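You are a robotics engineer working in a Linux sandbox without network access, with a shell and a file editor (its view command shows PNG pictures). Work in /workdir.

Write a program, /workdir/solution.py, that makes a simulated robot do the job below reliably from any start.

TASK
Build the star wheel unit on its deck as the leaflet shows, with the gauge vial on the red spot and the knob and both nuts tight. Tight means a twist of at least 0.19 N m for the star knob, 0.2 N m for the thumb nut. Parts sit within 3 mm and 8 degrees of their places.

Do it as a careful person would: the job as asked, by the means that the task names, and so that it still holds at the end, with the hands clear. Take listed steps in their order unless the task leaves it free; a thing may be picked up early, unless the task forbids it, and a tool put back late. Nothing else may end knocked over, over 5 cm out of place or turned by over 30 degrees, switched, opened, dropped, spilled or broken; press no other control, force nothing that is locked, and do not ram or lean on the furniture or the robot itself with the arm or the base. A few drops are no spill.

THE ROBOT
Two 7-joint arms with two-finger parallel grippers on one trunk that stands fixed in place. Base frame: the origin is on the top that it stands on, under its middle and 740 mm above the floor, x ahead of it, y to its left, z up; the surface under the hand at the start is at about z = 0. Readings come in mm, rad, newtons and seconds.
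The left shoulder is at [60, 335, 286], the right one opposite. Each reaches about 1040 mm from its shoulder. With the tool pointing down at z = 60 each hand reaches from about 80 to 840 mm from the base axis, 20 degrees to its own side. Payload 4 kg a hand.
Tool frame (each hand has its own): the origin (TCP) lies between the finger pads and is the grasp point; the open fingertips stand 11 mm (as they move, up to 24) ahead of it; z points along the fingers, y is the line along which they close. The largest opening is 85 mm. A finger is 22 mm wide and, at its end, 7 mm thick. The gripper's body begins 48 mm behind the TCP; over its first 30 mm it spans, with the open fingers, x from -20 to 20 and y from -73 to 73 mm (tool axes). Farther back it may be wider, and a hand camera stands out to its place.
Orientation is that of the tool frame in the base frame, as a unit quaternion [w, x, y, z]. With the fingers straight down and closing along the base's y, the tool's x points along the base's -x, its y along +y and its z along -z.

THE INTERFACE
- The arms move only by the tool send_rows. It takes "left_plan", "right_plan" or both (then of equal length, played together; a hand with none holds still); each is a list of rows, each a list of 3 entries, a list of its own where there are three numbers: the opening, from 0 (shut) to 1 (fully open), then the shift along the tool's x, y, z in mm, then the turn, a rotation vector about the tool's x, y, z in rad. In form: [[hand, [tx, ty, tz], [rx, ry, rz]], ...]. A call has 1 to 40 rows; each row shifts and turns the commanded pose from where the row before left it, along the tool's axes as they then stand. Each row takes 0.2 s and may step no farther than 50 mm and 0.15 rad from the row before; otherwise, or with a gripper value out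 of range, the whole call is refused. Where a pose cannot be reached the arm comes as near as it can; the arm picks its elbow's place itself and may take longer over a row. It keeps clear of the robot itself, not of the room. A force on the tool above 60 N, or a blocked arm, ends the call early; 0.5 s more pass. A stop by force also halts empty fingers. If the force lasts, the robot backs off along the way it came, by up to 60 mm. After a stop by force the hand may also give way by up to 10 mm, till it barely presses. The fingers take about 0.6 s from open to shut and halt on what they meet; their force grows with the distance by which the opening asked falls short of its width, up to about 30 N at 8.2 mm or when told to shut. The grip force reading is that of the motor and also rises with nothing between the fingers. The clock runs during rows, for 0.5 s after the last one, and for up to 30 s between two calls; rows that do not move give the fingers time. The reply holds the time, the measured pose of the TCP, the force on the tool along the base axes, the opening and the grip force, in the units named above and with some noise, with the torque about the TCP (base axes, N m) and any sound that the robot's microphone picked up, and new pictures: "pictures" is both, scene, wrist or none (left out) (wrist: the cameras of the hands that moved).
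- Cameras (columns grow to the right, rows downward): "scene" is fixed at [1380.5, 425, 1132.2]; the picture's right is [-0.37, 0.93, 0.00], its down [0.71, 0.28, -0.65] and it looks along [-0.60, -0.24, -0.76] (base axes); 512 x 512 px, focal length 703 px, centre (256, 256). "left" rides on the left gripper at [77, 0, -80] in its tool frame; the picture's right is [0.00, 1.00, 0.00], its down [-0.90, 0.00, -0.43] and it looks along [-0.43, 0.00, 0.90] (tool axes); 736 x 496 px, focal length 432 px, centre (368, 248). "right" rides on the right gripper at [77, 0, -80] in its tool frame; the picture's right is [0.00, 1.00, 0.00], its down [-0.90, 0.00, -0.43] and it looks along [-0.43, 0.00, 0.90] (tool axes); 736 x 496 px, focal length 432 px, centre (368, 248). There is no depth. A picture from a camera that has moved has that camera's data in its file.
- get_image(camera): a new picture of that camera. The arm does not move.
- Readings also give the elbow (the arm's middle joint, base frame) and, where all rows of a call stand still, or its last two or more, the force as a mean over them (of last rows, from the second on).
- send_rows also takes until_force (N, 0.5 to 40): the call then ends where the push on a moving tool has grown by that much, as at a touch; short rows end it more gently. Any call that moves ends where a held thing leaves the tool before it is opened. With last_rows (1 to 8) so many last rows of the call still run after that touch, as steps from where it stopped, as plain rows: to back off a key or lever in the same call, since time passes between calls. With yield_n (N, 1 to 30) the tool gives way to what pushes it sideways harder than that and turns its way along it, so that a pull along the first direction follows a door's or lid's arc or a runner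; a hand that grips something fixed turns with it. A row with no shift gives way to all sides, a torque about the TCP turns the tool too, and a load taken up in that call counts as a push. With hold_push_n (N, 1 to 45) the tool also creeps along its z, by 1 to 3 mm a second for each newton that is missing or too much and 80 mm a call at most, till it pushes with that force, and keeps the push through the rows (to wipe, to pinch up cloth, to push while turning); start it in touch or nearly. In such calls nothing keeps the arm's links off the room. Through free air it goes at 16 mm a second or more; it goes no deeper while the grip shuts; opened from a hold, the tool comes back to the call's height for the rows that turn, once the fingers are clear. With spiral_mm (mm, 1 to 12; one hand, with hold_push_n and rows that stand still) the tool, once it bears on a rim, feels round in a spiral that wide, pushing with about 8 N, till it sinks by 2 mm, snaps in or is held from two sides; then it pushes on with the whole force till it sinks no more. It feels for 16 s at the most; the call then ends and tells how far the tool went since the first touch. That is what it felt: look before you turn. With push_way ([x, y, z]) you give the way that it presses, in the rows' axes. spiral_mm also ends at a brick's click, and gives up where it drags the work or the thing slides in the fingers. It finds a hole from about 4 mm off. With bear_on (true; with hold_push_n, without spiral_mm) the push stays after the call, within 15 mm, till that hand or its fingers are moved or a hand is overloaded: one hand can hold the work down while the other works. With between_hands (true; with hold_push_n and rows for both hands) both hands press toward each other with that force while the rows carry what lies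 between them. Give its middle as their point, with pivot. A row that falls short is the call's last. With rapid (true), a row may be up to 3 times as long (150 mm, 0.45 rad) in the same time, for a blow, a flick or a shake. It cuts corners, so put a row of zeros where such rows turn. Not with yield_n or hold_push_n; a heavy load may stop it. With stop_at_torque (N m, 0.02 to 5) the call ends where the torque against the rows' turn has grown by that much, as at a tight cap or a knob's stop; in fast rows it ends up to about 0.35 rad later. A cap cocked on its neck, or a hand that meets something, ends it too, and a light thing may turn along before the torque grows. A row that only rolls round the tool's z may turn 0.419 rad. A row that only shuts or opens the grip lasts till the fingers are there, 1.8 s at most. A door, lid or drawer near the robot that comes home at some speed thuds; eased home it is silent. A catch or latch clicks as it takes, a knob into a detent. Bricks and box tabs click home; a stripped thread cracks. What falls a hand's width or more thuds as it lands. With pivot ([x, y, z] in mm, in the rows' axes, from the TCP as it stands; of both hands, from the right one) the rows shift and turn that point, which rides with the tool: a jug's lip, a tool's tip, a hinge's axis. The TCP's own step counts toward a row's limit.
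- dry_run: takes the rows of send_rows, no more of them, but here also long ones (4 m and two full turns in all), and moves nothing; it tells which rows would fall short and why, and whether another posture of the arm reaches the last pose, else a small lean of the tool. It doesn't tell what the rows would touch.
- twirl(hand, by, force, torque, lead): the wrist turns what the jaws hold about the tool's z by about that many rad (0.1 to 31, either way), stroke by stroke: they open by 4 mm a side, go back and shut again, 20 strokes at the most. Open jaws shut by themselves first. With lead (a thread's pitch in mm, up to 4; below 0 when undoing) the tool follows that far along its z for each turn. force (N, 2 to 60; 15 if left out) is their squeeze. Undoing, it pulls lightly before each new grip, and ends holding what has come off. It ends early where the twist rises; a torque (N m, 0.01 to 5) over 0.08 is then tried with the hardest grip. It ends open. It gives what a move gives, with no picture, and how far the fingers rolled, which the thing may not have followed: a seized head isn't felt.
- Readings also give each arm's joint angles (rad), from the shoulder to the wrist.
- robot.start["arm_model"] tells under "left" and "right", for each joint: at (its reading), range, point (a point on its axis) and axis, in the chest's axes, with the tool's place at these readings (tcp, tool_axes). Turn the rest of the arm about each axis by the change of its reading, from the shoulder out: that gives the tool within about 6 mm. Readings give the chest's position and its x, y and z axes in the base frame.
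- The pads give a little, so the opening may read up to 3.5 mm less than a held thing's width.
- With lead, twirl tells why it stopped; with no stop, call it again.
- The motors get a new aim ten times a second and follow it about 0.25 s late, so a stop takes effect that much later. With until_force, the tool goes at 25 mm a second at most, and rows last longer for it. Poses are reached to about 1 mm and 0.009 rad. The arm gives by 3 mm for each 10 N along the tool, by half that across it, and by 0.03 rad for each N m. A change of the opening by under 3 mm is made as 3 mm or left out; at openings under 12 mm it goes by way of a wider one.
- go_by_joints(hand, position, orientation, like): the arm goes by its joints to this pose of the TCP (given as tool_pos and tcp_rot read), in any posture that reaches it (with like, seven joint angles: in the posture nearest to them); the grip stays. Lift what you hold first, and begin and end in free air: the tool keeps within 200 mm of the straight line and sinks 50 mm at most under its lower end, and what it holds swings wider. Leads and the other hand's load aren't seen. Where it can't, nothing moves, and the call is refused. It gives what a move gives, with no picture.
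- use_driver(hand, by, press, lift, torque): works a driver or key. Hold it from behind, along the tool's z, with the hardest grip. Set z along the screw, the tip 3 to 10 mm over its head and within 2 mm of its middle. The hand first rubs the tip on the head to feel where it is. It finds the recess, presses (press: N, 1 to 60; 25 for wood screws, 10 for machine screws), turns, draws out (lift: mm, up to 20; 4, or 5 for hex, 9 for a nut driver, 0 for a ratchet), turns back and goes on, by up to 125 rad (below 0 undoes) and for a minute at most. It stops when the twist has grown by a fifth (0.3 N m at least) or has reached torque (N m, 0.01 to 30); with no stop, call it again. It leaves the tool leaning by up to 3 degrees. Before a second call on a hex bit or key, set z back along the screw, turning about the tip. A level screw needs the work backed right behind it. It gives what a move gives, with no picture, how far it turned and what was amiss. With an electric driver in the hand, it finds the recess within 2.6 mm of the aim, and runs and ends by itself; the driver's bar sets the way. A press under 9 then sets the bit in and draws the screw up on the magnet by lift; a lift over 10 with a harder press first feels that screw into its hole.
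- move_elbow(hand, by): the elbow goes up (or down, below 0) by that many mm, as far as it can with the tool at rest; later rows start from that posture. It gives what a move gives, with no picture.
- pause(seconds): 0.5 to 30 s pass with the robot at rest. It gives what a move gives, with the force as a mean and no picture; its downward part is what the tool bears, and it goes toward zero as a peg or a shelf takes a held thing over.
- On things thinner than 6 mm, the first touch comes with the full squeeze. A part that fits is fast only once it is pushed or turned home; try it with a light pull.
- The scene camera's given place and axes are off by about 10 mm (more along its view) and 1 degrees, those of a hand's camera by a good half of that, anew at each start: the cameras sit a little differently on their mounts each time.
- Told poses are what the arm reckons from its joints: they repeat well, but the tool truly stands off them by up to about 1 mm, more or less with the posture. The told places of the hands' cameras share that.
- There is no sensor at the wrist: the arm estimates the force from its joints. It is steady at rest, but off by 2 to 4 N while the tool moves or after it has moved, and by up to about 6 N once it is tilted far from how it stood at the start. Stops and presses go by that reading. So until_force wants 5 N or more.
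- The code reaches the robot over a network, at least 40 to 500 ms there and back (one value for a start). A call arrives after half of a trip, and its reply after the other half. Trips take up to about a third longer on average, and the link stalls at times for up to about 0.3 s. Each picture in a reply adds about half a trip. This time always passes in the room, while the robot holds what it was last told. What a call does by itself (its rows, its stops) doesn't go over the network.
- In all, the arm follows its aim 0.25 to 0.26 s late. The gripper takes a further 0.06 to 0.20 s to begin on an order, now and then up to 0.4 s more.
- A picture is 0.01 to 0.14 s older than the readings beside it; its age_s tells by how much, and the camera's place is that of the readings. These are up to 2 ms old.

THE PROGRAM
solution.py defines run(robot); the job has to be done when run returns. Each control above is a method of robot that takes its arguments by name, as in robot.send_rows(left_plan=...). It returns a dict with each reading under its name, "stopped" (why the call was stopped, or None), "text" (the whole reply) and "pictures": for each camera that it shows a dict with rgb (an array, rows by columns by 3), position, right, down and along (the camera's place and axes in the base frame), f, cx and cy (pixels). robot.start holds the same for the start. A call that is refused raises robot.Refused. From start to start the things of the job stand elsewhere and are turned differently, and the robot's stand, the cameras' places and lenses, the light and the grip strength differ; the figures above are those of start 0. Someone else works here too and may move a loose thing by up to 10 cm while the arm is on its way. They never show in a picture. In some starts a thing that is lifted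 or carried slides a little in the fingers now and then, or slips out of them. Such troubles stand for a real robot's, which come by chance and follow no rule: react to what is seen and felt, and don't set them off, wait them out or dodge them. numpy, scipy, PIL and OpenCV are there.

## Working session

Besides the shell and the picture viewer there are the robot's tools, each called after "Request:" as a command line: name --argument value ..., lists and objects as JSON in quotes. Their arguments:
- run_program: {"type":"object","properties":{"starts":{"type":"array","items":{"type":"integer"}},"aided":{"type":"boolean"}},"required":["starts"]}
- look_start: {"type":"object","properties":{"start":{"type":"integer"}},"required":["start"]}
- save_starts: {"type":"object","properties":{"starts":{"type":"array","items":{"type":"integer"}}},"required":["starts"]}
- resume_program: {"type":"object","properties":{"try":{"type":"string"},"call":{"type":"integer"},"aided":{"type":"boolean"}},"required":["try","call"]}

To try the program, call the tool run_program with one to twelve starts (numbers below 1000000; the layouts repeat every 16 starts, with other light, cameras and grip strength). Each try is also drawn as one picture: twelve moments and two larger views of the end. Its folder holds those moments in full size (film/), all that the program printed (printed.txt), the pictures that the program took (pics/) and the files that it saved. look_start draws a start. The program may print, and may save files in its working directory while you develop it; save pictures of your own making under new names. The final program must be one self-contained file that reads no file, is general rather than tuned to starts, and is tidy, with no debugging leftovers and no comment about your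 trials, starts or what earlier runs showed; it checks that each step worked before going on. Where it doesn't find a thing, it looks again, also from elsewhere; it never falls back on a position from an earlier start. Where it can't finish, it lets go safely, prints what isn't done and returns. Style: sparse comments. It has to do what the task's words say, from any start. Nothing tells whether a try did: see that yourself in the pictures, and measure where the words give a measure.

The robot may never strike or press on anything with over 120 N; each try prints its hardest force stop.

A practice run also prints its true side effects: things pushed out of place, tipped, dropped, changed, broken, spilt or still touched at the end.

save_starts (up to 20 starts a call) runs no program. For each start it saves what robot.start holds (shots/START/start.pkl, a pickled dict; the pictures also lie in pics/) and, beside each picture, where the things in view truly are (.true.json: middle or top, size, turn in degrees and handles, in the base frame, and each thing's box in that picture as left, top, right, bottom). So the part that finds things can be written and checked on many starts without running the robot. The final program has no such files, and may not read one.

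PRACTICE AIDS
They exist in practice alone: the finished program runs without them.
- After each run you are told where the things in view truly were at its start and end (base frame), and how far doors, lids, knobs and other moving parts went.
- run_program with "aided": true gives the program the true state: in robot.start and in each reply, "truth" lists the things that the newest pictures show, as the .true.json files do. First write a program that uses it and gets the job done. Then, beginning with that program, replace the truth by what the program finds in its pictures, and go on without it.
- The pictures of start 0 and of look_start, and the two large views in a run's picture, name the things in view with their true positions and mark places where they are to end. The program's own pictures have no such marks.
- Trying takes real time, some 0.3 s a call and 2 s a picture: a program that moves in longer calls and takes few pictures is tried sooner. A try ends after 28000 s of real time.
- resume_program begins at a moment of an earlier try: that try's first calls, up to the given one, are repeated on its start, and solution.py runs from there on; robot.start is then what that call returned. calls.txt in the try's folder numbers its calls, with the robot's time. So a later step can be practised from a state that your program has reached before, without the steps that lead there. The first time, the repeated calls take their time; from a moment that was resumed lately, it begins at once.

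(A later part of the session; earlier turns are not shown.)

```bash
cd /workdir; cat src/c_parts.py
```

```text
# ---------------------------------------------------------------- finding the parts

ON_BENCH = (4, 4, 0.05, 0.0005, 0.0005, 0.08)
ON_SEAT = (0.5, 0.5, 2.5, 0.01, 0.01, 0.03)
ASKEW = (6, 6, 10, 0.15, 0.15, 0.08)


def hidden_by(cylinders, points, eye):
    """Whether the upright cylinders stand between each point and the eye."""
    rays = eye - points
    rays /= np.linalg.norm(rays, axis=1, keepdims=True)
    x, y, z = (points[:, None] + rays[:, None] * np.arange(2.0, 110, 3)[:, None]).T[..., None]
    cx, cy, radius, bottom, top = np.array(cylinders, float).T
    return (((x - cx) ** 2 + (y - cy) ** 2 < radius ** 2) & (z > bottom) & (z < top)).any((0, 2))


def hole_edges(kind):
    return np.vstack([level_edges(hole, kind.height - 0.6) for hole in kind.holes] or [np.zeros((0, 6))])


def visible_edges(kind, pose, eye):
    """The edges of a part that can be seen from eye, in the part's frame."""
    eye = apply(inverse(pose), eye)
    rows = [hole_edges(kind)]
    for outline, bottom, top, flare in kind.layers:
        facing = ((eye[:2] - outline[:, :2]) * outline[:, 2:]).sum(1) > 0
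        wide = np.c_[outline[:, :2] + flare * outline[:, 2:], outline[:, 2:]]
        rows += [level_edges(outline[facing | (eye[2] > top)], top),
                 level_edges(wide[facing | (eye[2] < bottom)][::2], bottom)]
        radii = np.hypot(*wide[:, :2].T)
        if np.ptp(radii) < 0.01 and np.hypot(*eye[:2]) > 2 * radii[0]:
            for side in (-1, 1):
                angle = np.arctan2(eye[1], eye[0]) + side * np.arccos(radii[0] / np.hypot(*eye[:2]))
                rows.append([(*polar(radii[0], angle), z, 0, 0, 1) for z in np.arange(bottom + 2, top - 1, 2.5)])
    edges = np.vstack(rows)
    return edges[~hidden_by(np.array(kind.solids) + (0, 0, -2, 0.8, -0.8), edges[:, :3], eye)]


def edge_agreement(view, poses, edges, shrink=1):
    """For each of many poses, how well the edges follow those of the picture, shrunk so many times."""
    cosine, sine = view.directions(shrink)
    pixels, ahead = (view.project(points @ poses[:, :3, :3].transpose(0, 2, 1) + poses[:, None, :3, 3])
                     for points in (edges[:, :3], edges[:, :3] + 0.1 * edges[:, 3:]))
    angles = 2 * np.arctan2(*(ahead - pixels).T[::-1]).T
    pixels = (pixels + 0.5) / shrink - 0.5
    return -(sample(cosine, pixels) * np.cos(angles) + sample(sine, pixels) * np.sin(angles)).mean(1)


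def robust_step(misses, start):
    """The numbers near 0 that bring most of the misses to 0, for misses that are about linear near start."""
    first, unit = misses(start), np.eye(len(start))
    slopes = np.array([(misses(start + 0.01 * step) - first) / 0.01 for step in unit]).T
    first, x = first - slopes @ start, start
    for scale in (1.5, 1.0, 0.7, 0.5, 0.5, 0.5, 0.5, 0.5):
        trusted = slopes.T / (1 + ((first + slopes @ x) / scale) ** 2)
        x = np.linalg.solve(trusted @ slopes + 0.36 * unit, -trusted @ first)
    return x


def fit_part(views, kind, pose, spread=ON_BENCH, axes=None, reaches=(2.5, 1.5, 1.0), blockers=(), edges=None):
    """Draws the part's edges onto those in the pictures; gives the pose and the share of edges that agree.

    The pose may change by about spread (three shifts, three turns) along axes, which are level unless given.
    """
    axes = frame(pose[:3, 3]) if axes is None else axes
    local, x = inverse(axes) @ pose, np.zeros(6)

    def moved(x):
        return axes @ twist(x * spread) @ local

    def misses(x):
        now = moved(x)
        return np.concatenate([((view.project(apply(now, points)) - pixels) * across).sum(1) / blur
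                               for view, points, pixels, across, blur in found])

    for reach in reaches:
        found, weights, count, now = [], [], 0, moved(x)
        for view in views:
            shown = visible_edges(kind, now, view.eye) if edges is None else edges
            if len(blockers) and len(shown):
                shown = shown[~hidden_by(blockers, apply(now, shown[:, :3]), view.eye)]
            if len(shown):
                scale = view.f / np.linalg.norm(apply(now, (kind.grip_x, 0, kind.height)) - view.eye)
                pixels, across, weight, seen = find_edges(view, now, shown, max(2, reach * scale))
                found.append((view, shown[:, :3], pixels, across, max(1, 0.4 * scale)))
                weights.append(weight)
                count += seen.sum()
        if count < 15:
            return pose, 0.0
        weights = np.concatenate(weights)
        x = robust_step(lambda x: misses(x) * weights, x)
    return moved(x), weights[np.abs(misses(x)) < 0.75].sum() / count


def hue_at(view, kind, pose, z):
    pixels = view.project(apply(pose, np.c_[kind.face, np.full(len(kind.face), z)]))
    pixels = pixels[view.shows(pixels)]
    if len(pixels) < 3:
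        return None
    colour = np.median(sample(view.image, pixels[None])[0], 0) / view.grey
    red, green, blue = colour / (colour.max() + 0.15)
    tints = {"red": red - max(green, blue) - 0.1, "green": green - max(red, blue), "blue": blue - max(red, green),
             "yellow": min(red, green) - blue, "grey": 0.11}
    return max(tints, key=tints.get)


def turn_to_holes(views, kind, pose):
    """Settles the turn that the outline of a wheel or of the guide leaves open, by its holes."""
    if kind not in (WHITE, BLUE, GUIDE):
        return pose
    turns = np.linspace(-0.15, 0.15, 61) if kind is GUIDE else (0, PI / 4)
    poses = np.array([pose @ flat(yaw=turn) for turn in turns])
    return poses[np.argmax(sum(edge_agreement(view, poses, hole_edges(kind), view.shrink_for(pose[:3, 3], 0.7))
                               for view in views))]


def sightings(view, kind, plane, half, count=6):
    """Where on the plane, within half of its origin, a picture seems to show a part of this kind; with scores."""
    if kind is VIAL:
        found, centre = [], plane[:3, 3]
        shifts = np.mgrid[-16:16.1:1.0, -16:16.1:1.0, 0:1].reshape(3, -1).T
        for pixel, _ in blobs((redness(view.image / view.grey) > 0.25) & (view.open > 0), 150):
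            guess = flat(*view.on_plane(pixel, centre[2] + 45)[0, :2], centre[2])
            if np.abs(guess[:2, 3] - centre[:2]).max() < half + 16:
                poses = np.array([shifted(guess, shift) for shift in shifts])
                edges = visible_edges(kind, guess, view.eye)
                scores = edge_agreement(view, poses, edges, view.shrink_for(guess[:3, 3], 0.7))
                found.append((poses[scores.argmax()], scores.max()))
        return found
    outline, _, top, _ = kind.layers[0]
    size = np.hypot(*outline[:, :2].T).max()
    step = 1.0 if size < 30 else 2.0 if size < 100 else 3.0
    if top == kind.height:
        outline = np.vstack([outline, *kind.holes])
    yaws = np.linspace(0, kind.period, 1 + int(kind.period * min(size, 85) / step / 1.4), endpoint=False)
    found = best_matches(view, plane @ flat(z=top), half, step, outline - (kind.grip_x, 0, 0, 0), yaws, count, 0.2)
    found = [(pose @ flat(-kind.grip_x, 0, -top), score) for pose, score in found]
    return [(pose, score) for pose, score in found if hue_at(view, kind, pose, top) == kind.hue]


def in_sight(view, kind, pose):
    """The share of the part's top outline that lies open to view."""
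    outline, _, top, _ = kind.layers[0]
    return view.shows(view.project(apply(pose, level_edges(outline, top)[:, :3]))).mean()


def rated(views, kind, pose, spread=ON_BENCH):
    """An upright part fitted to the pictures, with a score from its outline and its holes that is near 1 at best."""
    pose, _ = fit_part(views, kind, pose, spread, reaches=(2.5,))
    pose, share = fit_part(views, kind, turn_to_holes(views, kind, pose), spread)
    outline, _, top, _ = kind.layers[0]
    agreements = []
    for edges in (level_edges(outline, top), hole_edges(kind)):
        seen = [(view, edges[view.shows(view.project(apply(pose, edges[:, :3])))]) for view in views]
        seen = [edge_agreement(view, pose[None], shown, view.shrink_for(pose[:3, 3], 0.7))[0]
                for view, shown in seen if len(shown) > 7]
        agreements += [np.mean(seen)] if seen else []
    return Part(kind, pose, (2 * min(agreements, default=0) + share) / 3)


def find_parts(views, kind, centre, half, exposed=0.7, guesses=()):
    """Upright parts of one kind that the pictures agree on, the surest first."""
    seen = [item for view in views for item in sightings(view, kind, flat(*centre), half)]
    seen.sort(key=lambda item: -item[1])
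    parts = []
    for pose in [*guesses, *(pose for pose, score in seen[:12] if score > 0.6 * seen[0][1])]:
        point = apply(pose, (kind.grip_x, 0, 0))
        good = [view for view in views if in_sight(view, kind, pose) > exposed]
        known = any(np.linalg.norm(point - part.grip_point) < (6 if part.score > 0.6 else 1.5) for part in parts)
        if good and not known:
            parts.append(rated(good, kind, pose))
    distinct = []
    for part in sorted(parts, key=lambda part: -part.score):
        if all(np.linalg.norm(part.grip_point - other.grip_point) > kind.width - 2 for other in distinct):
            distinct.append(part)
    return distinct


def find_askew(views, kind, centre, half):
    """The best fit of a squat part at any height and slant; it scores less than an equal fit on a level top."""
    slants = [(lean, 2 * PI * k / count) for lean, count in ((0, 1), (0.2, 6), (0.45, 10)) for k in range(count)]
    planes = [flat(*centre[:2], z + 40 * lean, way) @ frame(rotation=rot_y(lean))
              for lean, way in slants for z in (5, 25, 45)]
    seen = sorted((item for plane in planes for item in sightings(views[0], kind, plane, half, 1)),
                  key=lambda item: -item[1])
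    parts = [Part(kind, flat(*centre))]
    for pose, _ in seen[:6]:
        for some in (views[:1], views):
            axes = flat(*Part(kind, pose).middle)
            pose, _ = fit_part(some, kind, pose, ASKEW, axes, (4, 4, 2.5, 1.5))
        parts.append(rated(views, kind, pose, ASKEW))
    best = max((part for part in parts if part.upright), key=lambda part: part.score)
    return replace(best, score=best.score - 0.1)


def busy_places(view, kind, centre, half, count=5):
    """Where near centre the picture has the most edges within the size of a part of this kind."""
    step, raised = 1.5, flat(*centre) @ flat(z=min(kind.width, kind.height) / 2)
    image, valid = view.plan(raised, half, step)
    if not valid.any():
        return []
    edges = np.hypot(*direction_field(image, cv2.erode(valid, np.ones((3, 3))))) ** 2
    near, wide = (cv2.GaussianBlur(edges, (0, 0), k * kind.size / step) for k in (0.3, 0.9))
    busy, places = near - wide, []
    while len(places) < count and busy.max() > 0.03:
        row, column = np.unravel_index(busy.argmax(), busy.shape)
        places.append(centre + (np.array([column, row, len(busy) // 2]) - len(busy) // 2) * step)
        cv2.circle(busy, (int(column), int(row)), int(0.8 * kind.size / step), 0, -1)
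    return places


def sketch(kind, pose, eye, rays):
    """A made-up picture of a round part, with its outline, its faces and holes, and shading across its sides."""
    eye, rays = apply(inverse(pose), eye), rays @ pose[:3, :3] + 1e-9
    image, nearest = np.zeros(rays.shape, np.float32), np.inf
    a, b = (rays[..., :2] ** 2).sum(-1), rays[..., :2] @ eye[:2]
    for i, (_, _, radius, bottom, top) in enumerate(kind.solids):
        root = np.sqrt(np.maximum(b ** 2 - a * (eye[:2] @ eye[:2] - radius ** 2), 0))
        ends = np.sort((np.array([bottom, top]) - eye[2]) / rays[..., 2:])
        enter = np.maximum((-b - root) / a, ends[..., 0])
        hit = enter < np.minimum(np.minimum((root - b) / a, ends[..., 1]), nearest)
        x, y, z = np.moveaxis(eye + rays * enter[..., None], -1, 0)
        side = enter > ends[..., 0]
        face = ~side & ((np.hypot(x, y) > kind.bore) | (z > 1) & (not kind.holes))
        shade = side * (x * eye[1] - y * eye[0]) / np.hypot(*eye[:2]) * 6 / kind.size
        image[hit] = np.dstack([np.full(x.shape, 3 + 2 * i), 4 * face, shade])[hit]
        nearest = np.where(hit, enter, nearest)
    return image


def likeness(view, kind, poses, middle):
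    """For each pose, how like its sketch the picture is at the best place near middle, and that place; or None."""
    def directions(relief, valid):
        field = np.dstack(direction_field((relief + 10) ** 2, valid))
        return cv2.GaussianBlur(field * np.linalg.norm(field, axis=2, keepdims=True), (0, 0), 2.3)

    step, half, play = kind.size / 44, 35, 18
    ahead = (middle - view.eye) / np.linalg.norm(middle - view.eye)
    right = np.cross(view.pose[:3, 1], ahead)
    right /= np.linalg.norm(right)
    plane = frame(middle, np.array([right, np.cross(ahead, right), ahead]).T)
    image, valid = view.plan(plane, (half + play + 0.5) * step, step)
    if valid[half:-half, half:-half].mean() < 0.6:
        return None
    relief = np.sqrt(image + 10) / 3
    seen = directions(relief - cv2.GaussianBlur(relief, (0, 0), 6), valid)
    cells, rows = np.arange(-half, half + 1) * step, []
    rays = apply(plane, np.dstack(np.meshgrid(cells, cells, 0))) - view.eye
    for pose in poses:
        drawn = directions(sketch(kind, pose, view.eye, rays), np.ones(rays.shape[:2], np.uint8))
        _, score, _, cell = cv2.minMaxLoc(cv2.matchTemplate(seen, drawn, cv2.TM_CCORR_NORMED))
        own = Part(kind, pose).middle
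        pixel = view.project(own + plane[:3, :2] @ np.subtract(cell, play) * step)
        rows.append((score, *view.on_plane(pixel, own[2])[0, :2]))
    return np.array(rows)


def identify(views, kind, place):
    """A part of this kind near place, upright or tumbled as the pictures suit best, with a score near 1 at best."""
    leans = kind.leans if kind.period else (0, *kind.leans)
    poses = [flat(*place, yaw) @ resting(kind, lean, 0) for lean in leans
             for yaw in (np.arange(36) * PI / 18 if 0 < lean < PI else (0,))]
    seen = [likeness(view, kind, poses, place + UP * kind.width / 2) for view in views]
    seen = [rows for rows in seen if rows is not None]
    if not seen:
        return Part(kind, poses[0])
    scores, *spots = np.mean(seen, 0).T
    scores -= 0.04 * np.maximum(np.hypot(*np.std(seen, 0).T[1:]) - 2.5, 0)
    best = scores.argmax()
    pose = shifted(poses[best], np.r_[np.array(spots)[:, best] - place[:2], 0])
    tinted = any(hue_at(view, kind, pose, kind.height / 2) == kind.hue for view in views)
    return Part(kind, pose, scores[best] * (1 if tinted else 0.6))


class Hold:
    """A part between the fingers, followed by the edges that it showed when it was gripped."""

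    def __init__(self, view, part, along):
        def pinch(pose):
            return Part(part.kind, pose @ flat(yaw=along)).pinch

        self.part, self.kind, self.width = part, part.kind, view.opening
        aside = apply(inverse(view.tool), pinch(part.pose))[1]
        pose, _ = fit_part([view], self.kind, shifted(part.pose, -aside * view.tool[:3, 1] * (1, 1, 0)))
        edges = visible_edges(self.kind, pose, view.eye)
        pixels, _, weight, _ = find_edges(view, pose, edges, 2.5)
        points = apply(pose, edges[:, :3])
        depth = (points - view.eye) @ view.pose[:3, 2:3]
        points += ((pixels - view.project(points)) * depth / view.f) @ view.pose[:3, :2].T
        self.edges = np.c_[apply(inverse(pose), points), edges[:, 3:]][weight > 0.6]
        self.pose = inverse(view.tool) @ pose
        self.pads = inverse(pose) @ frame(pinch(pose), rot_z(heading_and_tilt(view.tool)[0]))

    def update(self, view, blockers=()):
        """Finds how the part lies in the fingers now, and gives the share of its edges that agree."""
        def fitted(pose, spread, reaches):
            spread = (spread, 0.3, spread, 0.005, 0.015 * spread, 0.015 * spread * (self.kind.period > 0))
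            return fit_part([view], self.kind, pose, spread, pose @ self.pads, reaches, blockers, self.edges)

        before = view.tool @ self.pose
        pose, share = fitted(before, 0.25, (0.6, 0.6))
        if share < 0.85 and len(self.edges) > 15:
            axes = before @ self.pads
            slides = np.mgrid[-9:9.1:1.0, -13:4.1:1.0, -0.42:0.43:0.03].reshape(3, -1).T
            poses = np.tile(np.eye(4), (len(slides), 1, 1))
            poses[:, [0, 2], 3] = slides[:, :2]
            poses[:, :3, :3] = Rotation.from_rotvec(slides[:, 2:] * (0, 1, 0)).as_matrix()
            poses = axes @ poses @ inverse(self.pads)
            scores = edge_agreement(view, poses, self.edges[::1 + len(self.edges) // 120], 3)
            scores -= 0.002 * np.linalg.norm(slides * (1, 1, 30), axis=1)
            for start in (before, poses[scores.argmax()]):
                other, other_share = fitted(start, 2.0, (1.5, 1.0, 0.6))
                if other_share > share + 0.08:
                    pose, share = other, other_share
        if share > 0.6:
            self.pose = inverse(view.tool) @ pose
        return share
```

```bash
cd /workdir; sed -n 1,300p src/d_arm.py
```

```text
# ---------------------------------------------------------------- the arms

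UPPER_ARM, FOREARM, WRIST_TO_TCP, LINK_RADIUS = 420.8, 314.4, 309.5, 52.0
ELBOW_SWING = 100.0     # for each rad that the wrist turns
FULL_OPENING = 85.0


def between(start, goal, step, turn=0.13):
    """Poses along the straight way from start (left out) to goal."""
    spin = Rotation.from_matrix(start[:3, :3].T @ goal[:3, :3]).as_rotvec()
    way = goal[:3, 3] - start[:3, 3]
    count = int(max(1, np.ceil(np.linalg.norm(way) / step), np.ceil(np.linalg.norm(spin) / turn)))
    return [frame(start[:3, 3] + way * k, start[:3, :3] @ Rotation.from_rotvec(spin * k).as_matrix())
            for k in np.arange(1, count + 1) / count]


class Arm:
    def __init__(self, robot, side):
        self.robot, self.side = robot, side
        self.sign = 1 if side == "left" else -1
        self.shoulder = np.array(robot.start["chest position"]) + (*robot.start["arm_model"][side]["point"][0][:2], 0)
        self.parking = frame(self.shoulder + (470, 0, 165), aim(0, 0.3))
        self.grip = FULL_OPENING
        self.take(robot.start)
        self.goal = self.pose
        self.mount = inverse(self.pose) @ camera_pose(robot.start["pictures"][side])
        self.deck = self.hold = None

    def take(self, reply):
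        self.reply = reply
        w, x, y, z = reply[self.side + "_tcp_rot"]
        self.pose = frame(reply[self.side + "_tool_pos"], Rotation.from_quat([x, y, z, w]).as_matrix())
        self.opening = reply[self.side + "_opening"]
        self.joints = np.array(reply[self.side + "_joint angles"])
        self.elbow = np.array(reply[self.side + "_elbow"])
        return reply

    def bearing(self, point):
        return np.arctan2(*(point[:2] - self.shoulder[:2])[::-1])

    def posture(self, pose):
        """Joint angles with the elbow on top, how well they keep off their limits, the elbow and the wrist."""
        wrist = pose[:3, 3] - WRIST_TO_TCP * pose[:3, 2]
        way = wrist - self.shoulder
        length, bearing = np.linalg.norm(way), self.bearing(wrist)
        bend = np.arccos(np.clip((length ** 2 - UPPER_ARM ** 2 - FOREARM ** 2) / (2 * UPPER_ARM * FOREARM), -1, 1))
        lean = np.arccos(way[2] / length) - np.arctan2(FOREARM * np.sin(bend), UPPER_ARM + FOREARM * np.cos(bend))
        rest = (rot_z(bearing) @ rot_y(lean + bend)).T @ pose[:3, :3] @ rot_z(PI)
        swing, nod = np.arctan2(rest[1, 2], rest[0, 2]), np.arccos(np.clip(rest[2, 2], -1, 1))
        roll = np.arctan2(rest[2, 1], -rest[2, 0])
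        joints = np.array([-bearing * self.sign, lean, 0, bend, swing * self.sign, nod, roll * self.sign])
        slack = min(lean - 0.02, (724 - length) / 100, 2.44 - bend, rest[0, 2] - 0.17, 1.95 - nod,
                    2.6 - abs(roll), 2.2 - abs(bearing))
        return joints, slack, self.shoulder + rot_z(bearing) @ rot_y(lean) @ UP * UPPER_ARM, wrist

    def link_spheres(self, pose):
        """Spheres round the links, wider at the elbow, which swings aside as the tool rolls."""
        _, _, elbow, wrist = self.posture(pose)
        along = np.linspace(0, 1, 7)[:, None]
        centres = np.vstack([wrist + along[1:] * (elbow - wrist), elbow + along[1:-2] * (self.shoulder - elbow)])
        return np.c_[centres, LINK_RADIUS + 25 * np.r_[along[1:], 1 - along[1:-2]]]

    def elbow_astray(self):
        return np.linalg.norm(self.elbow - self.posture(self.pose)[2])

    def wrist_flipped(self):
        return self.joints[5] < 0

    def centre_elbow(self):
        for _ in range(3):
            if self.elbow_astray() > 25:
                self.take(self.robot.move_elbow(hand=self.side, by=150))

    def unfold(self):
        """Rises, and goes by the joints to the parking place."""
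        self.move(shifted(self.goal, UP * max(0, 380 - self.goal[2, 3])))
        x, y, z, w = Rotation.from_matrix(self.parking[:3, :3]).as_quat()
        self.take(self.robot.go_by_joints(hand=self.side, position=self.parking[:3, 3].tolist(),
                                          orientation=[w, x, y, z], like=self.posture(self.parking)[0].tolist()))
        self.goal = self.pose

    def follow(self, poses, **options):
        """Sends the poses as rows, and tells whether they all ran."""
        for first in range(0, len(poses), 40):
            rows = []
            for pose in poses[first:first + 40]:
                step = inverse(self.goal) @ pose
                rows.append([float(np.clip(self.grip / FULL_OPENING, 0, 1)), step[:3, 3].tolist(),
                             Rotation.from_matrix(step[:3, :3]).as_rotvec().tolist()])
                self.goal = pose
            reply = self.take(self.robot.send_rows(**{self.side + "_plan": rows}, **options))
            arrived = not reply["stopped"] and np.linalg.norm(self.pose[:3, 3] - self.goal[:3, 3]) < 4.5
            if not arrived:
                self.goal = self.pose
            if self.hold and self.opening < self.hold.width / 2:
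                part, self.hold = self.hold.part, None
                raise part.lose(self.pose[:3, 3], "slipped out of the fingers")
            if not arrived:
                return False
        return True

    def move(self, goal, step=25, **options):
        return self.follow(between(self.goal, goal, step), **options)

    def settle(self, goal, step=25):
        """Moves to goal and takes out what the arm falls short by."""
        arrived = self.move(goal, step)
        for _ in range(3):
            miss = inverse(self.pose) @ goal
            if np.linalg.norm(miss[:3, 3]) < 0.45 and Rotation.from_matrix(miss[:3, :3]).magnitude() < 0.006:
                break
            self.goal = self.pose
            arrived = self.move(goal)
        return arrived

    def feel_in(self):
        """Presses down and feels round in a spiral till the held part sinks in."""
        self.follow([self.goal] * 3, hold_push_n=7, spiral_mm=4, push_way=(-self.goal[2, :3]).tolist())

    def unroll(self):
        """Rolls the tool back to the middle of its range."""
        guess = -1.3 * self.sign * self.joints[6]
        turn = guess + wrap(-self.sign * self.posture(self.pose)[0][6] - guess)
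        return self.follow([self.goal @ flat(yaw=turn * k) for k in np.linspace(0, 1, int(abs(turn) / 0.3) + 2)[1:]])

        self.grip = opening
        self.follow([self.goal])

    def twirl(self, by, force, torque, lead):
        """Turns what stands between the fingers, and tells whether the twist rose to that torque."""
        reply = self.take(self.robot.twirl(hand=self.side, by=by, force=force, torque=torque, lead=lead))
        self.goal, self.grip = self.pose, self.opening
        return "twist" in (reply["stopped"] or "")

    def shape(self):
        """Spheres round the hand and what it holds."""
        if self.hold:
            return np.vstack([hand_spheres(self.opening), load_spheres(self.hold.kind, self.hold.pose)])
        return np.vstack([hand_spheres(self.opening), hand_spheres(self.grip)])

    def look(self):
        self.follow([self.goal], pictures="wrist")
        return View(self.reply["pictures"][self.side], self.pose, self.mount, self.opening)


class Room:
    """What is known to stand around, and ways through it for one arm while the other is parked."""

    def __init__(self, arms):
        self.arms = arms
        self.deck = self.leaflet = self.ground = None
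        self.parts, self.obstacles = [], []

    def posts(self):
        """The shaft and the studs, as upright cylinders."""
        if self.deck is None:
            return []
        shaft = self.deck[:2, 3]
        return ([(*shaft, 11, 0, DECK_TOP + 66), (*shaft, 5, 0, DECK_TOP + SHAFT_TOP)] +
                [(*apply(self.deck, (*stud, 0))[:2], 5, 0, DECK_TOP + STUD_TOP) for stud in STUDS])

    def cylinders(self, leave_out, wary=False):
        rows = [(0, 0, 75, 0, 900), (-60, 0, 90, 0, 900)] + [(*arm.shoulder[:2], 52, 0, 240) for arm in self.arms]
        rows += self.posts() + self.obstacles
        for part in self.parts:
            if part not in leave_out:
                rows += list(part.cylinders())
                if wary and part.kind is VIAL and not part.fitted:
                    rows.append((*part.pose[:2, 3], 115, 0, VIAL.height))
        return np.array(rows, float)

    def blockers(self, part):
        """What may hide the part from a camera."""
        return self.cylinders([part])[4:] + (0, 0, -1, 1, -1)

    def part_on(self, seat):
        return next((part for part in self.parts if part.fitted and part.kind is seat.kind
                     and apart(part.pose, self.deck @ seat.pose) < 10), None)

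    def done(self, seat):
        part = self.part_on(seat)
        return part is not None and (part.tight or not part.kind.pitch)

    def tops(self):
        """The middles and half sizes of the flat tops above the bench."""
        return [(apply(self.deck, (25, 0, 0)), 130)] + [
            (apply(part.pose, (part.kind.grip_x, 0, part.kind.layers[0][2])), 90)
            for part in self.parts if part.kind in KEYED and not part.lost]

    def bears(self, point, stray):
        """Whether the stray part could rest at that point, with something under it and nothing in its way."""
        core = min(stray.kind.width, stray.kind.height) / 2
        spheres = np.array([(*point, stray.kind.width / 4), (*(point + core * UP), core - 3)])
        under, within = self.gaps(spheres, None, [stray])
        return within > 0 and (under < 0 or point[2] < 5)

    def off_wall(self, points):
        """The least distance to the wall, which stands behind the leaflet and behind both shoulders."""
        if self.leaflet is None:
            return np.full(np.shape(points)[:-1], 1000.0)
        to_leaflet = inverse(self.leaflet)
        behind = max([LEAFLET_DEPTH + 30] + [100 - apply(to_leaflet, arm.shoulder)[0] for arm in self.arms])
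        return apply(to_leaflet, points)[..., 0] + behind

    def gaps(self, spheres, arm, leave_out=(), wary=False):
        """For each sphere, the distance to the nearest thing above the bench."""
        centres, radii = spheres[:, :3], spheres[:, 3]
        posts = self.cylinders(leave_out, wary)
        out = np.hypot(centres[:, :1] - posts[:, 0], centres[:, 1:2] - posts[:, 1]) - posts[:, 2]
        over = np.maximum(centres[:, 2:] - posts[:, 4], posts[:, 3] - centres[:, 2:])
        gaps = [(np.hypot(np.maximum(out, 0), np.maximum(over, 0)) + np.minimum(np.maximum(out, over), 0)).min(1)]
        if self.deck is not None:
            x, y, z = apply(inverse(self.deck), centres).T
            out = [np.maximum(DECK_BOX[0] - x, x - DECK_BOX[1]), np.abs(y) - DECK_BOX[3], z]
            gaps.append(np.linalg.norm(np.maximum(out, 0), axis=0))
        if self.leaflet is not None:
            x, y, z = apply(inverse(self.leaflet), centres).T
            face = (x * LEAFLET_TOP + z * LEAFLET_RUN) / np.hypot(LEAFLET_TOP, LEAFLET_RUN)
            out = [np.maximum(face, z - LEAFLET_TOP), np.abs(y) - LEAFLET_HALF]
            gaps += [np.linalg.norm(np.maximum(out, 0), axis=0) - 6, self.off_wall(centres)]
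        for other in self.arms:
            if other is not arm:
                hand = hand_spheres(FULL_OPENING)[::3]
                body = np.vstack([np.c_[apply(other.parking, hand[:, :3]), hand[:, 3] + 25],
                                  other.link_spheres(other.parking)])
                gaps.append((np.linalg.norm(centres[:, None] - body[:, :3], axis=2) - body[:, 3] - 20).min(1))
        return np.min(gaps, 0) - radii

    def clearance(self, arm, poses, shape, leave_out=(), wary=False, floor=False):
        """The least gap round the arm and its shape at these poses; minus infinity if one is out of reach."""
        spheres = []
        for pose in poses:
            if arm.posture(pose)[1] < -0.03:
                return -np.inf
            spheres += [np.c_[apply(pose, shape[:, :3]), shape[:, 3]], arm.link_spheres(pose)]
        spheres = np.vstack(spheres)
        gap = self.gaps(spheres, arm, leave_out, wary).min()
        return min(gap, (spheres[:, 2] - spheres[:, 3]).min() - 30) if floor else gap

    def route(self, arm, start, goal, shape, leave_out=()):
        """Legs of a clear way from start to goal: up, round the shoulder, and down. None if there is none."""
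        def cylindrical(pose):
            heading, tilt = heading_and_tilt(pose)
            bearing, radius = arm.bearing(pose[:3, 3]), np.hypot(*(pose[:2, 3] - arm.shoulder[:2]))
            return np.array([bearing, radius, pose[2, 3], wrap(heading - bearing), tilt])

        def cartesian(bearing, radius, z, turn, tilt):
            return frame((*(arm.shoulder[:2] + polar(radius, bearing)), z), aim(bearing + turn, tilt))

        def swing(a, b, bow):
            one, two = cylindrical(a), cylindrical(b)
            spans = np.abs(two - one) * (max(one[1], two[1]), 1, 1, 200, 200)
            count = int(np.hypot(np.linalg.norm(spans), 2 * bow) / 28) + 1
            poses = [a] + [cartesian(*(one + k * (two - one) + (0, bow * np.sin(PI * k), 0, 0, 0)))
                           for k in np.arange(1, count) / count] + [b]
            return [pose for pair in zip(poses, poses[1:]) for pose in between(*pair, 45, 0.145)]

        ends = min(4, *(self.clearance(arm, [pose], shape, leave_out) - 1 for pose in (start, goal)))
        if ends == -np.inf:
            return None
        best, best_gap = None, 1.5
        for wary in (True, False):
            for bow in (0, -70, 70, -150):
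                for height in (0, *range(60, 200, 15), *range(200, 460, 40)):
                    if 0 < height <= min(start[2, 3], goal[2, 3]):
                        continue
                    a, b = (shifted(pose, UP * max(0, height - pose[2, 3])) for pose in (start, goal))
                    legs = [between(start, a, 30), swing(a, b, bow), between(b, goal, 25)]
                    gap = self.clearance(arm, legs[1], shape, leave_out, wary, floor=True)
                    if gap > best_gap and self.clearance(arm, legs[0] + legs[2], shape, leave_out) >= ends:
                        best, best_gap = legs, gap + 0.5
                        if gap >= 14:
                            return legs
        return best

    def viewpoint(self, arm, target, distance, turns=(0, 0.5, -0.5, 1, -1, 1.6, -1.6),
                  tilts=(0.45, 0.25, 0.65, 0, 0.85, -0.2, 1.05)):
        """A clear pose of the tool from which its camera looks at target; None if there is none."""
        shape = hand_spheres(FULL_OPENING)
        for tilt in tilts:
            for turn in turns:
                axes = frame(rotation=aim(arm.bearing(target) + turn, tilt))
                camera = axes @ arm.mount
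                pose = shifted(axes, target - distance * camera[:3, 2] - camera[:3, 3])
                if arm.posture(pose)[1] > 0 and self.clearance(arm, [pose], shape, floor=True) > 20:
                    return pose
        return None


# ---------------------------------------------------------------- grasps

TILTS = (0, 0.26, -0.26, 0.5, -0.5, 0.7, 0.85, 0.97, 1.08)
RIGHTING_TILTS = np.arange(-0.78, 1.1, 0.13)
SIDES = {GUIDE: (PI / 2, PI), KNOB: (0, PI / 7)}        # first heading that suits the outline, and the step to the next
KEYED = {GUIDE: 2 * PI, WHITE: PI / 2, BLUE: PI / 2}    # turn between the ways in which the part fits
ALONG_GUIDE = (0, 0.25, -0.25, 0.45, -0.45)
LIFT = 40.0
```

```bash
cd /workdir; sed -n 300,560p src/d_arm.py
```

```text
def grasp_pose(kind, point, heading, tilt):
    """The tool's pose for holding a part whose grip point stands at point."""
    axes = aim(heading, tilt)
    side = 1 if tilt >= 0 else -1
    corner = axes @ (-11 * side, 0, tip_ahead(kind.width))
    inward = rot_z(heading)[:, 0] * side * 11 * max(0, 1 - abs(tilt) / 0.6)
    return frame(point + UP * kind.grip_z - inward - corner, axes)


def lowest_corner(pose, kind):
    """The height of the fingertips' lowest corner."""
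    return apply(pose, [(x, 0, tip_ahead(kind.width)) for x in (-11, 11)])[:, 2].min()


def pinch_pose(part, heading, tilt):
    """The tool's pose for holding a part that lies on its side or stands on its head."""
    kind, axes = part.kind, aim(heading, tilt)
    pose = frame(part.pinch - axes[:, 2] * (tip_ahead(kind.width) - 6), axes)
    pose = shifted(pose, part.pose[:3, 2] * max(0, kind.grip_z - lowest_corner(inverse(part.pose) @ pose, kind)))
    return shifted(pose, UP * max(0, part.grip_point[2] + 1.8 - lowest_corner(pose, kind)))


def load_spheres(kind, held):
    """Points over the underside and round the top of a part in the hand, as spheres."""
    points = []
    for x, y, radius, bottom, top in kind.solids:
        for r in np.arange(radius, 0, -14):
            rim = arc(r, count=max(4, int(r / 2.5)), centre=(x, y))[:, :2]
            points += [np.c_[rim, np.full(len(rim), z)] for z in ((bottom, top) if r == radius else (bottom,))]
    points = apply(held, np.vstack(points))
    return np.c_[points, np.zeros(len(points))]


@dataclass(eq=False)
class Seat:
    """A place for a part, in the deck's frame, and the height from which it is lowered there."""
    kind: Kind
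    pose: np.ndarray
    entry: float
    on_bench: bool = False
    lean: float = 0     # in which the part is set down; None for the one that it had

    @property
    def rise(self):
        return self.entry - self.pose[2, 3]


def seats_in_order():
    def on_shaft(kind, z):
        return [Seat(kind, flat(z=z), SHAFT_TOP)]

    def on_studs(kind, z):
        return [Seat(kind, flat(*stud, z), STUD_TOP) for stud in STUDS]

    return [on_shaft(COLLAR, 0), on_shaft(WHITE, 10), on_shaft(SPACER, 32), on_shaft(BLUE, 46), on_studs(SLEEVE, 0),
            [Seat(GUIDE, flat(z=22), STUD_TOP)], on_studs(NUT, 34), [Seat(VIAL, flat(*SPOT), 56)],
            on_shaft(DISC, 68), on_shaft(KNOB, 78)]


@dataclass
class Plan:
    arm: Arm
    part: Part
    seat: Seat
    heading: float
    tilt: float
    spare: float            # by how much the opening exceeds the part's width
    along: float = 0        # how far from the middle of its arc the guide is taken
    cost: float = 0
    target: np.ndarray = None

    @property
    def rough(self):
        """Whether a tumbled part is only to be shifted, for which any grasp will do."""
        return self.seat.lean is None and not self.part.upright

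    @property
    def opening(self):
        if self.rough:
            rim = load_spheres(self.part.kind, self.part.pose)[:, :3] - self.part.middle
            return 2 * np.abs(rim @ rot_z(self.heading)[:, 1]).max() + self.spare
        return self.part.kind.width + self.spare

    def grasp(self):
        """The tool's pose on the part as it now stands."""
        part, heading = self.part, self.heading
        if self.rough:
            low = np.r_[part.middle[:2], part.grip_point[2] + 4.5 - part.kind.grip_z]
            return grasp_pose(part.kind, low, heading, self.tilt)
        if not part.upright:
            heading += wrap(part.axis_heading - heading, PI) * part.lying
            return pinch_pose(part, heading, self.tilt)
        pose = part.pose @ flat(yaw=self.along)
        if part.kind in SIDES:
            first, step = SIDES[part.kind]
            heading += wrap(yaw_of(pose) + first - heading, step)
        return pose @ grasp_pose(part.kind, (part.kind.grip_x, 0, 0), heading - yaw_of(pose), self.tilt)

    def hover(self):
        grasp = self.grasp()
        return shifted(grasp, UP * (self.part.cylinders()[:, 4].max() + 22 - lowest_corner(grasp, self.part.kind)))


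class Planner:
    """Chooses the hand and the grasp that take a part to a place."""

    def __init__(self, room):
        self.room = room

    def strain(self, arm, poses, opening, part, least, ample):
        """How unwelcome these poses are, by their gaps and joint limits; infinite if they won't do."""
        slack = min(arm.posture(pose)[1] for pose in poses)
        shape = hand_spheres(opening)
        low = apply(poses[0], shape[:, :3])[:, 2] - shape[:, 3]
        if slack < 0 or low[shape[:, 3] > 8].min() < 9 + least:
            return np.inf
        gap = self.room.clearance(arm, poses, shape, [part])
        if gap < least:
            return np.inf
        joints, _, elbow, _ = arm.posture(poses[0])
        cramped = max(0, 1 - self.room.off_wall(elbow) / 400)
        return 2 * max(0, 1 - gap / ample) + 3 * max(0, 0.25 - slack) + 0.1 * joints[6] ** 2 + 2 * cramped

    def pick_strain(self, plan, least=1.0):
        if plan.opening > FULL_OPENING:
            return np.inf
        poses = [plan.grasp(), plan.hover(), shifted(plan.grasp(), UP * LIFT)]
        strain = self.strain(plan.arm, poses, plan.opening, plan.part, least, 14)
        return strain + max(1.6 * plan.tilt, -3.5 * plan.tilt) + plan.rough * plan.opening / 10 + 12 * abs(plan.along)

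    def place_strain(self, arm, part, held, seat, target, least):
        release = target @ inverse(held)
        poses = [shifted(release, UP * z) for z in (3, 3 + seat.rise / 2, seat.rise + 12)]
        crowded = 0
        if seat.on_bench:
            crowded = max(0, 22 - self.room.gaps(load_spheres(part.kind, target), arm, [part]).min())
            if crowded > 14 - least:
                return np.inf
            poses.append(shifted(release, UP * 2 * LIFT))
        elif part.kind.pitch:
            if self.room.off_wall(arm.posture(release)[2]) < LINK_RADIUS + 2.2 * ELBOW_SWING:
                return np.inf
            poses += [poses[0] @ flat(yaw=turn) for turn in (-0.8, 0.8)]
        return self.strain(arm, poses, part.kind.width + 7, part, least, 14 if seat.on_bench else 5) + crowded / 5

    def placing(self, arm, part, held, seat, least=1.0):
        """The least strain of letting go of a part so held at its seat, and the part's pose there."""
        home = arm.deck @ seat.pose
        if part.kind in KEYED and not seat.on_bench:
            targets = [home @ flat(yaw=turn) for turn in np.arange(0, 6, KEYED[part.kind])]
        elif seat.lean is None:
            centred = shifted(part.pose, -np.r_[part.middle[:2], part.grip_point[2]])
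            targets = [home @ flat(yaw=k * PI / 12) @ centred for k in range(24)]
        else:
            spin = -heading_and_tilt(inverse(held))[0]
            targets = [home @ flat(yaw=k * PI / 12) @ resting(part.kind, lean, spin)
                       for lean in {seat.lean, -seat.lean} for k in range(24)]
        return min(((self.place_strain(arm, part, held, seat, target, least), target) for target in targets),
                   key=lambda item: item[0])

    def grasps(self, arm, part, seat, spare):
        kind = part.kind
        tilts = TILTS if seat.on_bench else (0,) if kind.pitch else TILTS[:3] if kind is GUIDE else TILTS
        first, step = SIDES.get(kind, (arm.bearing(part.grip_point) - yaw_of(part.pose), PI / 12))
        first += yaw_of(part.pose)
        aligned = part.lying and seat.lean is not None
        if not part.upright:
            tilts = TILTS if seat.lean is None else RIGHTING_TILTS
            first, step = part.axis_heading, PI if aligned else PI / 6
        plans = [Plan(arm, part, seat, first + turn + along, tilt, spare, along) for tilt in tilts
                 for turn in np.arange(0, 6.2, step) for along in (ALONG_GUIDE if kind is GUIDE else (0,))]
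        if aligned:
            plans = [plan for plan in plans if plan.grasp()[:3, 2] @ part.pose[:3, 2] < 0.05]
        for plan in plans:
            plan.cost = self.pick_strain(plan)
        return [plan for plan in plans if np.isfinite(plan.cost)]

    def direct(self, part, seat, spare=16):
        """The best plan that takes the part straight to the seat, or None."""
        best, known = None, {}
        for plan in sorted((plan for arm in self.room.arms for plan in self.grasps(arm, part, seat, spare)),
                           key=lambda plan: plan.cost):
            if best and plan.cost >= best.cost:
                break
            held = inverse(plan.grasp()) @ part.pose
            key = plan.arm, plan.tilt, plan.heading if part.kind.period or part.lying else 0
            if key not in known:
                known[key] = self.placing(plan.arm, part, held, seat)
            strain, plan.target = known[key]
            plan.cost += strain
            if plan.cost < (best.cost if best else np.inf):
                if self.room.route(plan.arm, plan.arm.parking, plan.hover(), hand_spheres(plan.opening)):
                    best = plan
        return best

    def free_seats(self, part):
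        """Places on the bench within the ground that the parts took up, the freest and nearest first."""
        room, chosen = self.room, []
        places = np.mgrid[-300:301:20, -440:441:20].reshape(2, -1).T.astype(float)
        points = apply(room.deck, np.c_[places, np.full(len(places), -DECK_TOP)])
        inside = np.array([cv2.pointPolygonTest(room.ground, point[:2], True) > -10 for point in points])
        gaps = room.gaps(np.c_[points, np.full(len(points), part.kind.solids[0][2])], None, [part])
        ways = 0.1 * np.hypot(*places.T) + 0.15 * np.linalg.norm(points - part.middle, axis=1)
        for i in np.argsort(ways - np.minimum(gaps, 50)):
            if inside[i] and gaps[i] > 10 and all(np.linalg.norm(places[i] - other) > 35 for other in chosen):
                chosen.append(places[i])
        return [Seat(part.kind, flat(*place, -DECK_TOP), 15 - DECK_TOP, on_bench=True) for place in chosen]

    def relay(self, part, seat, spare):
        """A plan that puts the part down where a hand can take it on to its seat, or None."""
        for stop in self.free_seats(part):
            plan = self.direct(part, stop, spare)
            if plan and self.direct(Part(part.kind, plan.target), seat):
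                return plan
        return None

    def options(self, part, stops, lean):
        """Plans that set the part down at one of these stops, those with the wider opening first."""
        for spare in (16, 8):
            for stop in stops:
                plan = self.direct(part, replace(stop, lean=lean), spare)
                if plan:
                    yield plan

    def righting(self, part):
        """A plan that stands a tumbled part up, or else lays or shifts it to where that can be done."""
        stops = self.free_seats(part)[:48:2]
        for lean in (0 if part.lying else PI / 2, None):
            for plan in self.options(part, stops, lean):
                after = Part(part.kind, plan.target)
                if not after.lying or any(self.options(after, stops[:5], 0)):
                    return plan
        raise Trouble("no hand can stand the %s up" % part.kind.name)

    def choose(self, seats):
        """The plan for the first of these seats, with the part that suits it best."""
        parts = [part for part in self.room.parts if part.kind is seats[0].kind and not part.fitted]
        for part in parts:
            if not part.upright:
                return self.righting(part)
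        options = [[(part, self.direct(part, seat)) for part, seat in zip(order, seats)]
                   for order in permutations(parts)]
        part, plan = min(options, key=lambda option: sum(plan.cost if plan else 20 for _, plan in option))[0]
        seat = seats[0]
        plan = plan or self.direct(part, seat, 8) or self.relay(part, seat, 16) or self.relay(part, seat, 8)
        if plan is None:
            raise Trouble("no hand can take the %s to its place" % part.kind.name)
        return plan
```

```bash
cd /workdir; sed -n 1,280p src/e_job.py
```

```text
# ---------------------------------------------------------------- the job

# Turn and tilt of the hand, the camera's distance, and how far to the left of the deck's middle it looks.
CALIBRATION_VIEWS = ((0, 0.45, 340, 0), (-0.7, 0.6, 270, 70), (-1.4, 0, 245, -60), (0, 0, 250, 80), (0, 0, 250, -80),
                     (1.4, 0, 245, 60), (0.7, 0.6, 270, -70))
# Places to look at, in the deck's frame: a first round, and a second for what is missing or in doubt.
SURVEYS = (((130, 330), (-130, 330), (20, 40), (190, -40), (130, -280), (-90, -280)),
           ((-220, -300), (0, -400), (220, -380), (230, -150), (230, 170), (220, 400), (0, 300), (-220, 220),
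            (-170, 0)))
LIKE_ENOUGH = 0.58
CARRY_STEP = 15.0
RUN_DOWN_TORQUE, FINAL_TORQUE, PROOF_TORQUE = 0.28, 0.5, 0.24


class Job:
    def __init__(self, robot):
        self.robot = robot
        self.arms = [Arm(robot, "left"), Arm(robot, "right")]
        self.room = Room(self.arms)
        self.planner = Planner(self.room)
        self.active = None

    # ------------------------------------------------ getting about

    def travel(self, arm, goal):
        """Goes to goal by a clear way; where there is none, by way of the parking place or from higher up."""
        for attempt in range(4):
            if arm.wrist_flipped():
                arm.unfold()
            if self.go(arm, goal):
                return
            arm.centre_elbow()
            if self.go(arm, arm.parking):
                continue
            if attempt:
                arm.unfold()
            else:
                arm.move(shifted(arm.goal, UP * 50), 10, until_force=10)
        raise Trouble("the %s hand found no clear way" % arm.side)

    def go(self, arm, goal):
        legs = self.room.route(arm, arm.goal, goal, arm.shape(), [arm.hold.part] if arm.hold else [])
        poses = [arm.goal]
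        for leg in legs or []:
            if not np.allclose(leg[-1], poses[-1]):
                for pose in leg + leg[-1:]:
                    poses += between(poses[-1], pose, CARRY_STEP, 0.145) if arm.hold else [pose]
        return legs is not None and self.sweep(arm, poses[1:] or [goal])

    def sweep(self, arm, poses):
        """Follows the poses in stretches short enough to keep the swinging elbow off the wall."""
        while poses:
            postures = [arm.posture(pose) for pose in [arm.pose] + poses]
            gaps = self.room.off_wall(np.array([posture[2] for posture in postures])) - LINK_RADIUS
            astray = gaps[0] + LINK_RADIUS - self.room.off_wall(arm.elbow)
            if arm.elbow_astray() > 110 or astray > 0.3 * gaps.min():
                arm.centre_elbow()
                astray = gaps[0] + LINK_RADIUS - self.room.off_wall(arm.elbow)
            wrist = np.array([posture[0][[0, 4, 6]] for posture in postures])
            swings = ELBOW_SWING * np.abs(wrist - wrist[0]).sum(1)
            count = max(2, np.cumprod(gaps - astray - swings > 10)[1:].sum())
            if not arm.follow(poses[:count]):
                return False
            poses = poses[count:]
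        return True

    def use(self, arm):
        """Parks the other hand."""
        if self.active not in (None, arm):
            self.park(self.active)
        self.active = arm

    def park(self, arm):
        self.travel(arm, arm.parking)
        arm.centre_elbow()

    def look_at(self, target, distance, arms=None, **choice):
        nearest = sorted(self.arms, key=lambda arm: np.linalg.norm(target - arm.shoulder) - 120 * (arm is self.active))
        for arm in arms or nearest:
            pose = self.room.viewpoint(arm, target, distance, **choice)
            if pose is not None:
                self.use(arm)
                arm.grip = FULL_OPENING
                try:
                    self.travel(arm, pose)
                except Trouble:
                    continue
                return arm.look()
        return None

    # ------------------------------------------------ finding the way round the bench

    def find_bench(self):
        views = [View(self.robot.start["pictures"]["scene"])]
        for arm in self.arms:
            arm.unfold()
        views += [arm.look() for arm in self.arms]
        views.append(View(self.robot.get_image(camera="scene")["pictures"]["scene"]))
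        deck, score = max((find_deck(view) for view in views), key=lambda found: found[1])
        for arm in self.arms:
            if score < 0.55:
                arm.move(frame(arm.shoulder + (380, -180 * arm.sign, 70), aim(-0.4 * arm.sign, 0.4)), 40)
                views.append(arm.look())
                deck, score = find_deck(views[-1])
                arm.move(arm.parking, 40)
        if score < 0.55:
            raise Trouble("the deck was not found")
        self.room.deck = deck
        self.room.leaflet, score = find_leaflet(views, deck)
        if score < 0.4:
            raise Trouble("the leaflet was not found")

    def calibrate(self, arm):
        views, sightings = [], []
        for lift in (0, 50):
            for turn, tilt, distance, aside in CALIBRATION_VIEWS:
                middle = apply(self.room.deck, (25, 0, 0))
                target = middle + rot_z(arm.bearing(middle) + turn)[:, 1] * aside
                view = self.look_at(target, distance + lift, [arm], turns=(turn, 0.7 * turn),
                                    tilts=(tilt, tilt + 0.2, tilt - 0.2))
                if view is not None:
                    views.append(view)
                    deck, score = find_deck(view, self.room.deck)
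                    if score > 0.35:
                        sightings.append((view, deck))
                        if arm is self.arms[0] and len(sightings) == 1:
                            self.room.deck = deck
            if len(sightings) >= 4:
                mount, deck, agreement = calibrate(arm.mount, views, sightings)
                if agreement > 0.55:
                    arm.mount, arm.deck = mount, deck
                    self.room.deck = deck
                    return
        raise Trouble("the %s camera could not be set against the deck" % arm.side)

    # ------------------------------------------------ finding the parts

    def mask(self, view, leave_out=(), level=0, deck=True, leaflet=True):
        """Hides what is known to be something else and rises above that level."""
        room = self.room
        view.unmask()
        if deck and level < 5:
            view.hide(apply(room.deck, [(x, y, z) for x in DECK_BOX[:2] for y in DECK_BOX[2:] for z in (0, -DECK_TOP)]))
        if leaflet:
            view.hide(apply(room.leaflet, [(x, y, z) for y in (-LEAFLET_HALF, LEAFLET_HALF)
                                           for x, z in ((0, 0), (-LEAFLET_RUN, LEAFLET_TOP), (-LEAFLET_DEPTH, 0))]))
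        known = [part.cylinders() for part in room.parts if part not in leave_out and not part.lost]
        for x, y, radius, bottom, top in np.vstack([room.posts(), *known]):
            if top > level + 3:
                rim = arc(radius + 2.5, count=12, centre=(x, y))
                view.hide(np.vstack([level_edges(rim, z)[:, :3] for z in (max(bottom, level), top)]))
        return view

    def survey(self, places):
        views = [self.look_at(apply(self.room.deck, (*place, -DECK_TOP)), 450) for place in places]
        return [view for view in views if view is not None]

    def take_stock(self):
        room, views = self.room, []
        for places, leniency in zip(SURVEYS, (0, 0.12)):
            views += self.survey(places)
            leaflet, score = find_leaflet(views, room.deck)
            if score > 0.3:
                room.leaflet = leaflet
            for kind, count in STOCK.items():
                count -= sum(part.kind is kind for part in room.parts)
                if count:
                    masked = [self.mask(view) for view in views]
                    found = find_parts(masked, kind, apply(room.deck, (0, 0, -DECK_TOP)), 540)
                    room.parts += [part for part in found[:count] if part.score > kind.sure - leniency]
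            if len(room.parts) == sum(STOCK.values()):
                break
        missing = [kind.name for kind, count in STOCK.items() if sum(part.kind is kind for part in room.parts) < count]
        if missing:
            raise Trouble("not found: " + ", ".join(missing))
        room.ground = cv2.convexHull(np.array([part.grip_point[:2] for part in room.parts], np.float32))

    def candidates(self, stray, views, centre, half):
        """What looks like the stray part, on the bench or on top of something, the likeliest first."""
        room, kind, found = self.room, stray.kind, []
        levels = [(np.r_[centre[:2], room.deck[2, 3] - DECK_TOP], half)]
        levels += [(middle, size) for middle, size in room.tops() if np.abs(middle - centre)[:2].max() < half + size]
        for middle, size in levels:
            masked = [self.mask(view, level=middle[2]) for view in views]
            parts = [part for part in find_parts(masked, kind, middle, size) if room.bears(part.grip_point, stray)][:2]
            if kind.leans:
                places = [(masked, part.grip_point) for part in parts]
                places += [([view], place) for view in masked for place in busy_places(view, kind, middle, size)]
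                parts = [part for part in parts if part.score > kind.sure]
                parts += [identify(some, kind, place) for some, place in places if room.bears(place, stray)]
            found += [part for part in parts if room.bears(part.grip_point, stray)]
        if len(views) == 1:
            found += self.propped_up(kind, views, centre, 130, found)
        return sorted(found, key=lambda part: -part.score)

    def propped_up(self, kind, views, centre, half, found):
        """The best fit at a slant, for a squat part of which no level fit is convincing."""
        if not (kind.squat and views) or any(part.score > 0.85 for part in found):
            return []
        masked = [self.mask(view, level=SHAFT_TOP * (kind in KEYED), deck=False) for view in views]
        return [find_askew(masked, kind, centre, half)]

    def inspect(self, guess):
        """Looks at a candidate from above and from the side; gives what it turns out to be, and how surely."""
        kind, place = guess.kind, np.r_[guess.middle[:2], guess.grip_point[2]]
        views = [self.look_at(guess.middle, 230 if kind.leans else 300, **choice)
                 for choice in ({}, dict(turns=(0.8, -0.8, 0.3, -0.3), tilts=(0.1, 0.8, 0.25, 0.65)))]
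        views = [self.mask(view, level=place[2]) for view in views if view]
        found = find_parts(views, kind, place, 20, guesses=[guess.pose] if lean_of(guess.pose) < 0.01 else [])
        likest = identify(views, kind, place) if kind.leans else Part(kind, guess.pose)
        found += self.propped_up(kind, views, place, 30, found)
        best = max(found, key=lambda part: part.score, default=Part(kind, guess.pose))
        margin = likest.score - LIKE_ENOUGH
        on_its_head = margin > 0 and not likest.upright and not likest.lying
        if best.score - kind.sure > margin and not on_its_head:
            return best, best.score - kind.sure
        return likest, margin

    def seek(self, part):
        """Finds a part again that was moved or has slipped: close by first, then all over the bench."""
        near, refuted, best = part.grip_point, [], (None, -1)
        rounds = [(turn, tilt, None) for turn, tilt in ((0, 0.45), (1.0, 0.1), (-1.0, 0.8))]
        rounds += [(0, 0, places[i:i + 3]) for places in SURVEYS for i in range(0, len(places), 3)]
        for number, (turn, tilt, places) in enumerate(rounds, 1):
            if places:
                guesses = self.candidates(part, self.survey(places), self.room.deck[:3, 3], 540)
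            else:
                view = self.look_at(near, 320, turns=(turn, 0.6 * turn, turn + 0.5, turn - 0.5),
                                    tilts=(tilt, 0.45, 0.65, 0.25, 0.85))
                guesses = self.candidates(part, [view] if view else [], near, 170)
            for guess in guesses[:4]:
                if guess.score > 0.45 and all(np.linalg.norm((guess.middle - place) * (1, 1, 2)) > 15 for place in refuted):
                    part.pose = guess.pose
                    best = max(best, self.inspect(guess), key=lambda found: found[1])
                    refuted.append(guess.middle)
                    if best[1] > 0:
                        break
            leniency = 0.2 if number == len(rounds) else 0.05 if number >= 3 else 0
            if best[1] + leniency * (part.doubts < 3) > 0:
                part.pose, part.lost = best[0].pose, False
                part.doubts += best[1] < 0
                return
        raise Trouble("the %s was not found again" % part.kind.name)

    # ------------------------------------------------ picking and placing

    def close_look(self, arm, part):
        """Measures the part from just above it, and gives how far it stands from where it was thought to be."""
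        before, level = part.grip_point, part.middle[2] - part.kind.height / 2
        view = self.mask(arm.look(), [part], level, deck=False, leaflet=False)
        found = [other for other in find_parts([view], part.kind, before, 40, 0.3, [part.pose])
                 if other.score > part.kind.sure - (0.3 if np.linalg.norm(other.grip_point - before) < 7 else 0.1)]
        if not found:
            raise part.lose(before, "is not where it was")
        part.pose = found[0].pose
        return np.linalg.norm(part.grip_point - before)

    def fetch(self, plan):
        arm, part, kind = plan.arm, plan.part, plan.part.kind
        self.use(arm)
        arm.grip = plan.opening
        self.travel(arm, plan.hover())
        for looks in range(5):
            moved = self.close_look(arm, part) if part.upright else 0
            if moved > 10 or not np.isfinite(self.planner.pick_strain(plan, least=-1)):
                raise Trouble("the %s has been moved" % kind.name)
            arm.settle(plan.hover())
            if looks and moved < 1.5:
                break
        grasp = plan.grasp()
        arm.move(grasp, 5, until_force=8)
        short = arm.pose[2, 3] - grasp[2, 3]
        if short < 2:
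            arm.settle(grasp)
        if short < 0.7 * (kind.height - kind.grip_z):
            arm.set_grip(0)
            if abs(arm.opening - kind.width) < 3.5 or plan.rough and arm.opening > 6:
                arm.hold = Hold(arm.look(), part, plan.along)
                arm.move(shifted(arm.goal, UP * LIFT), 12)
```

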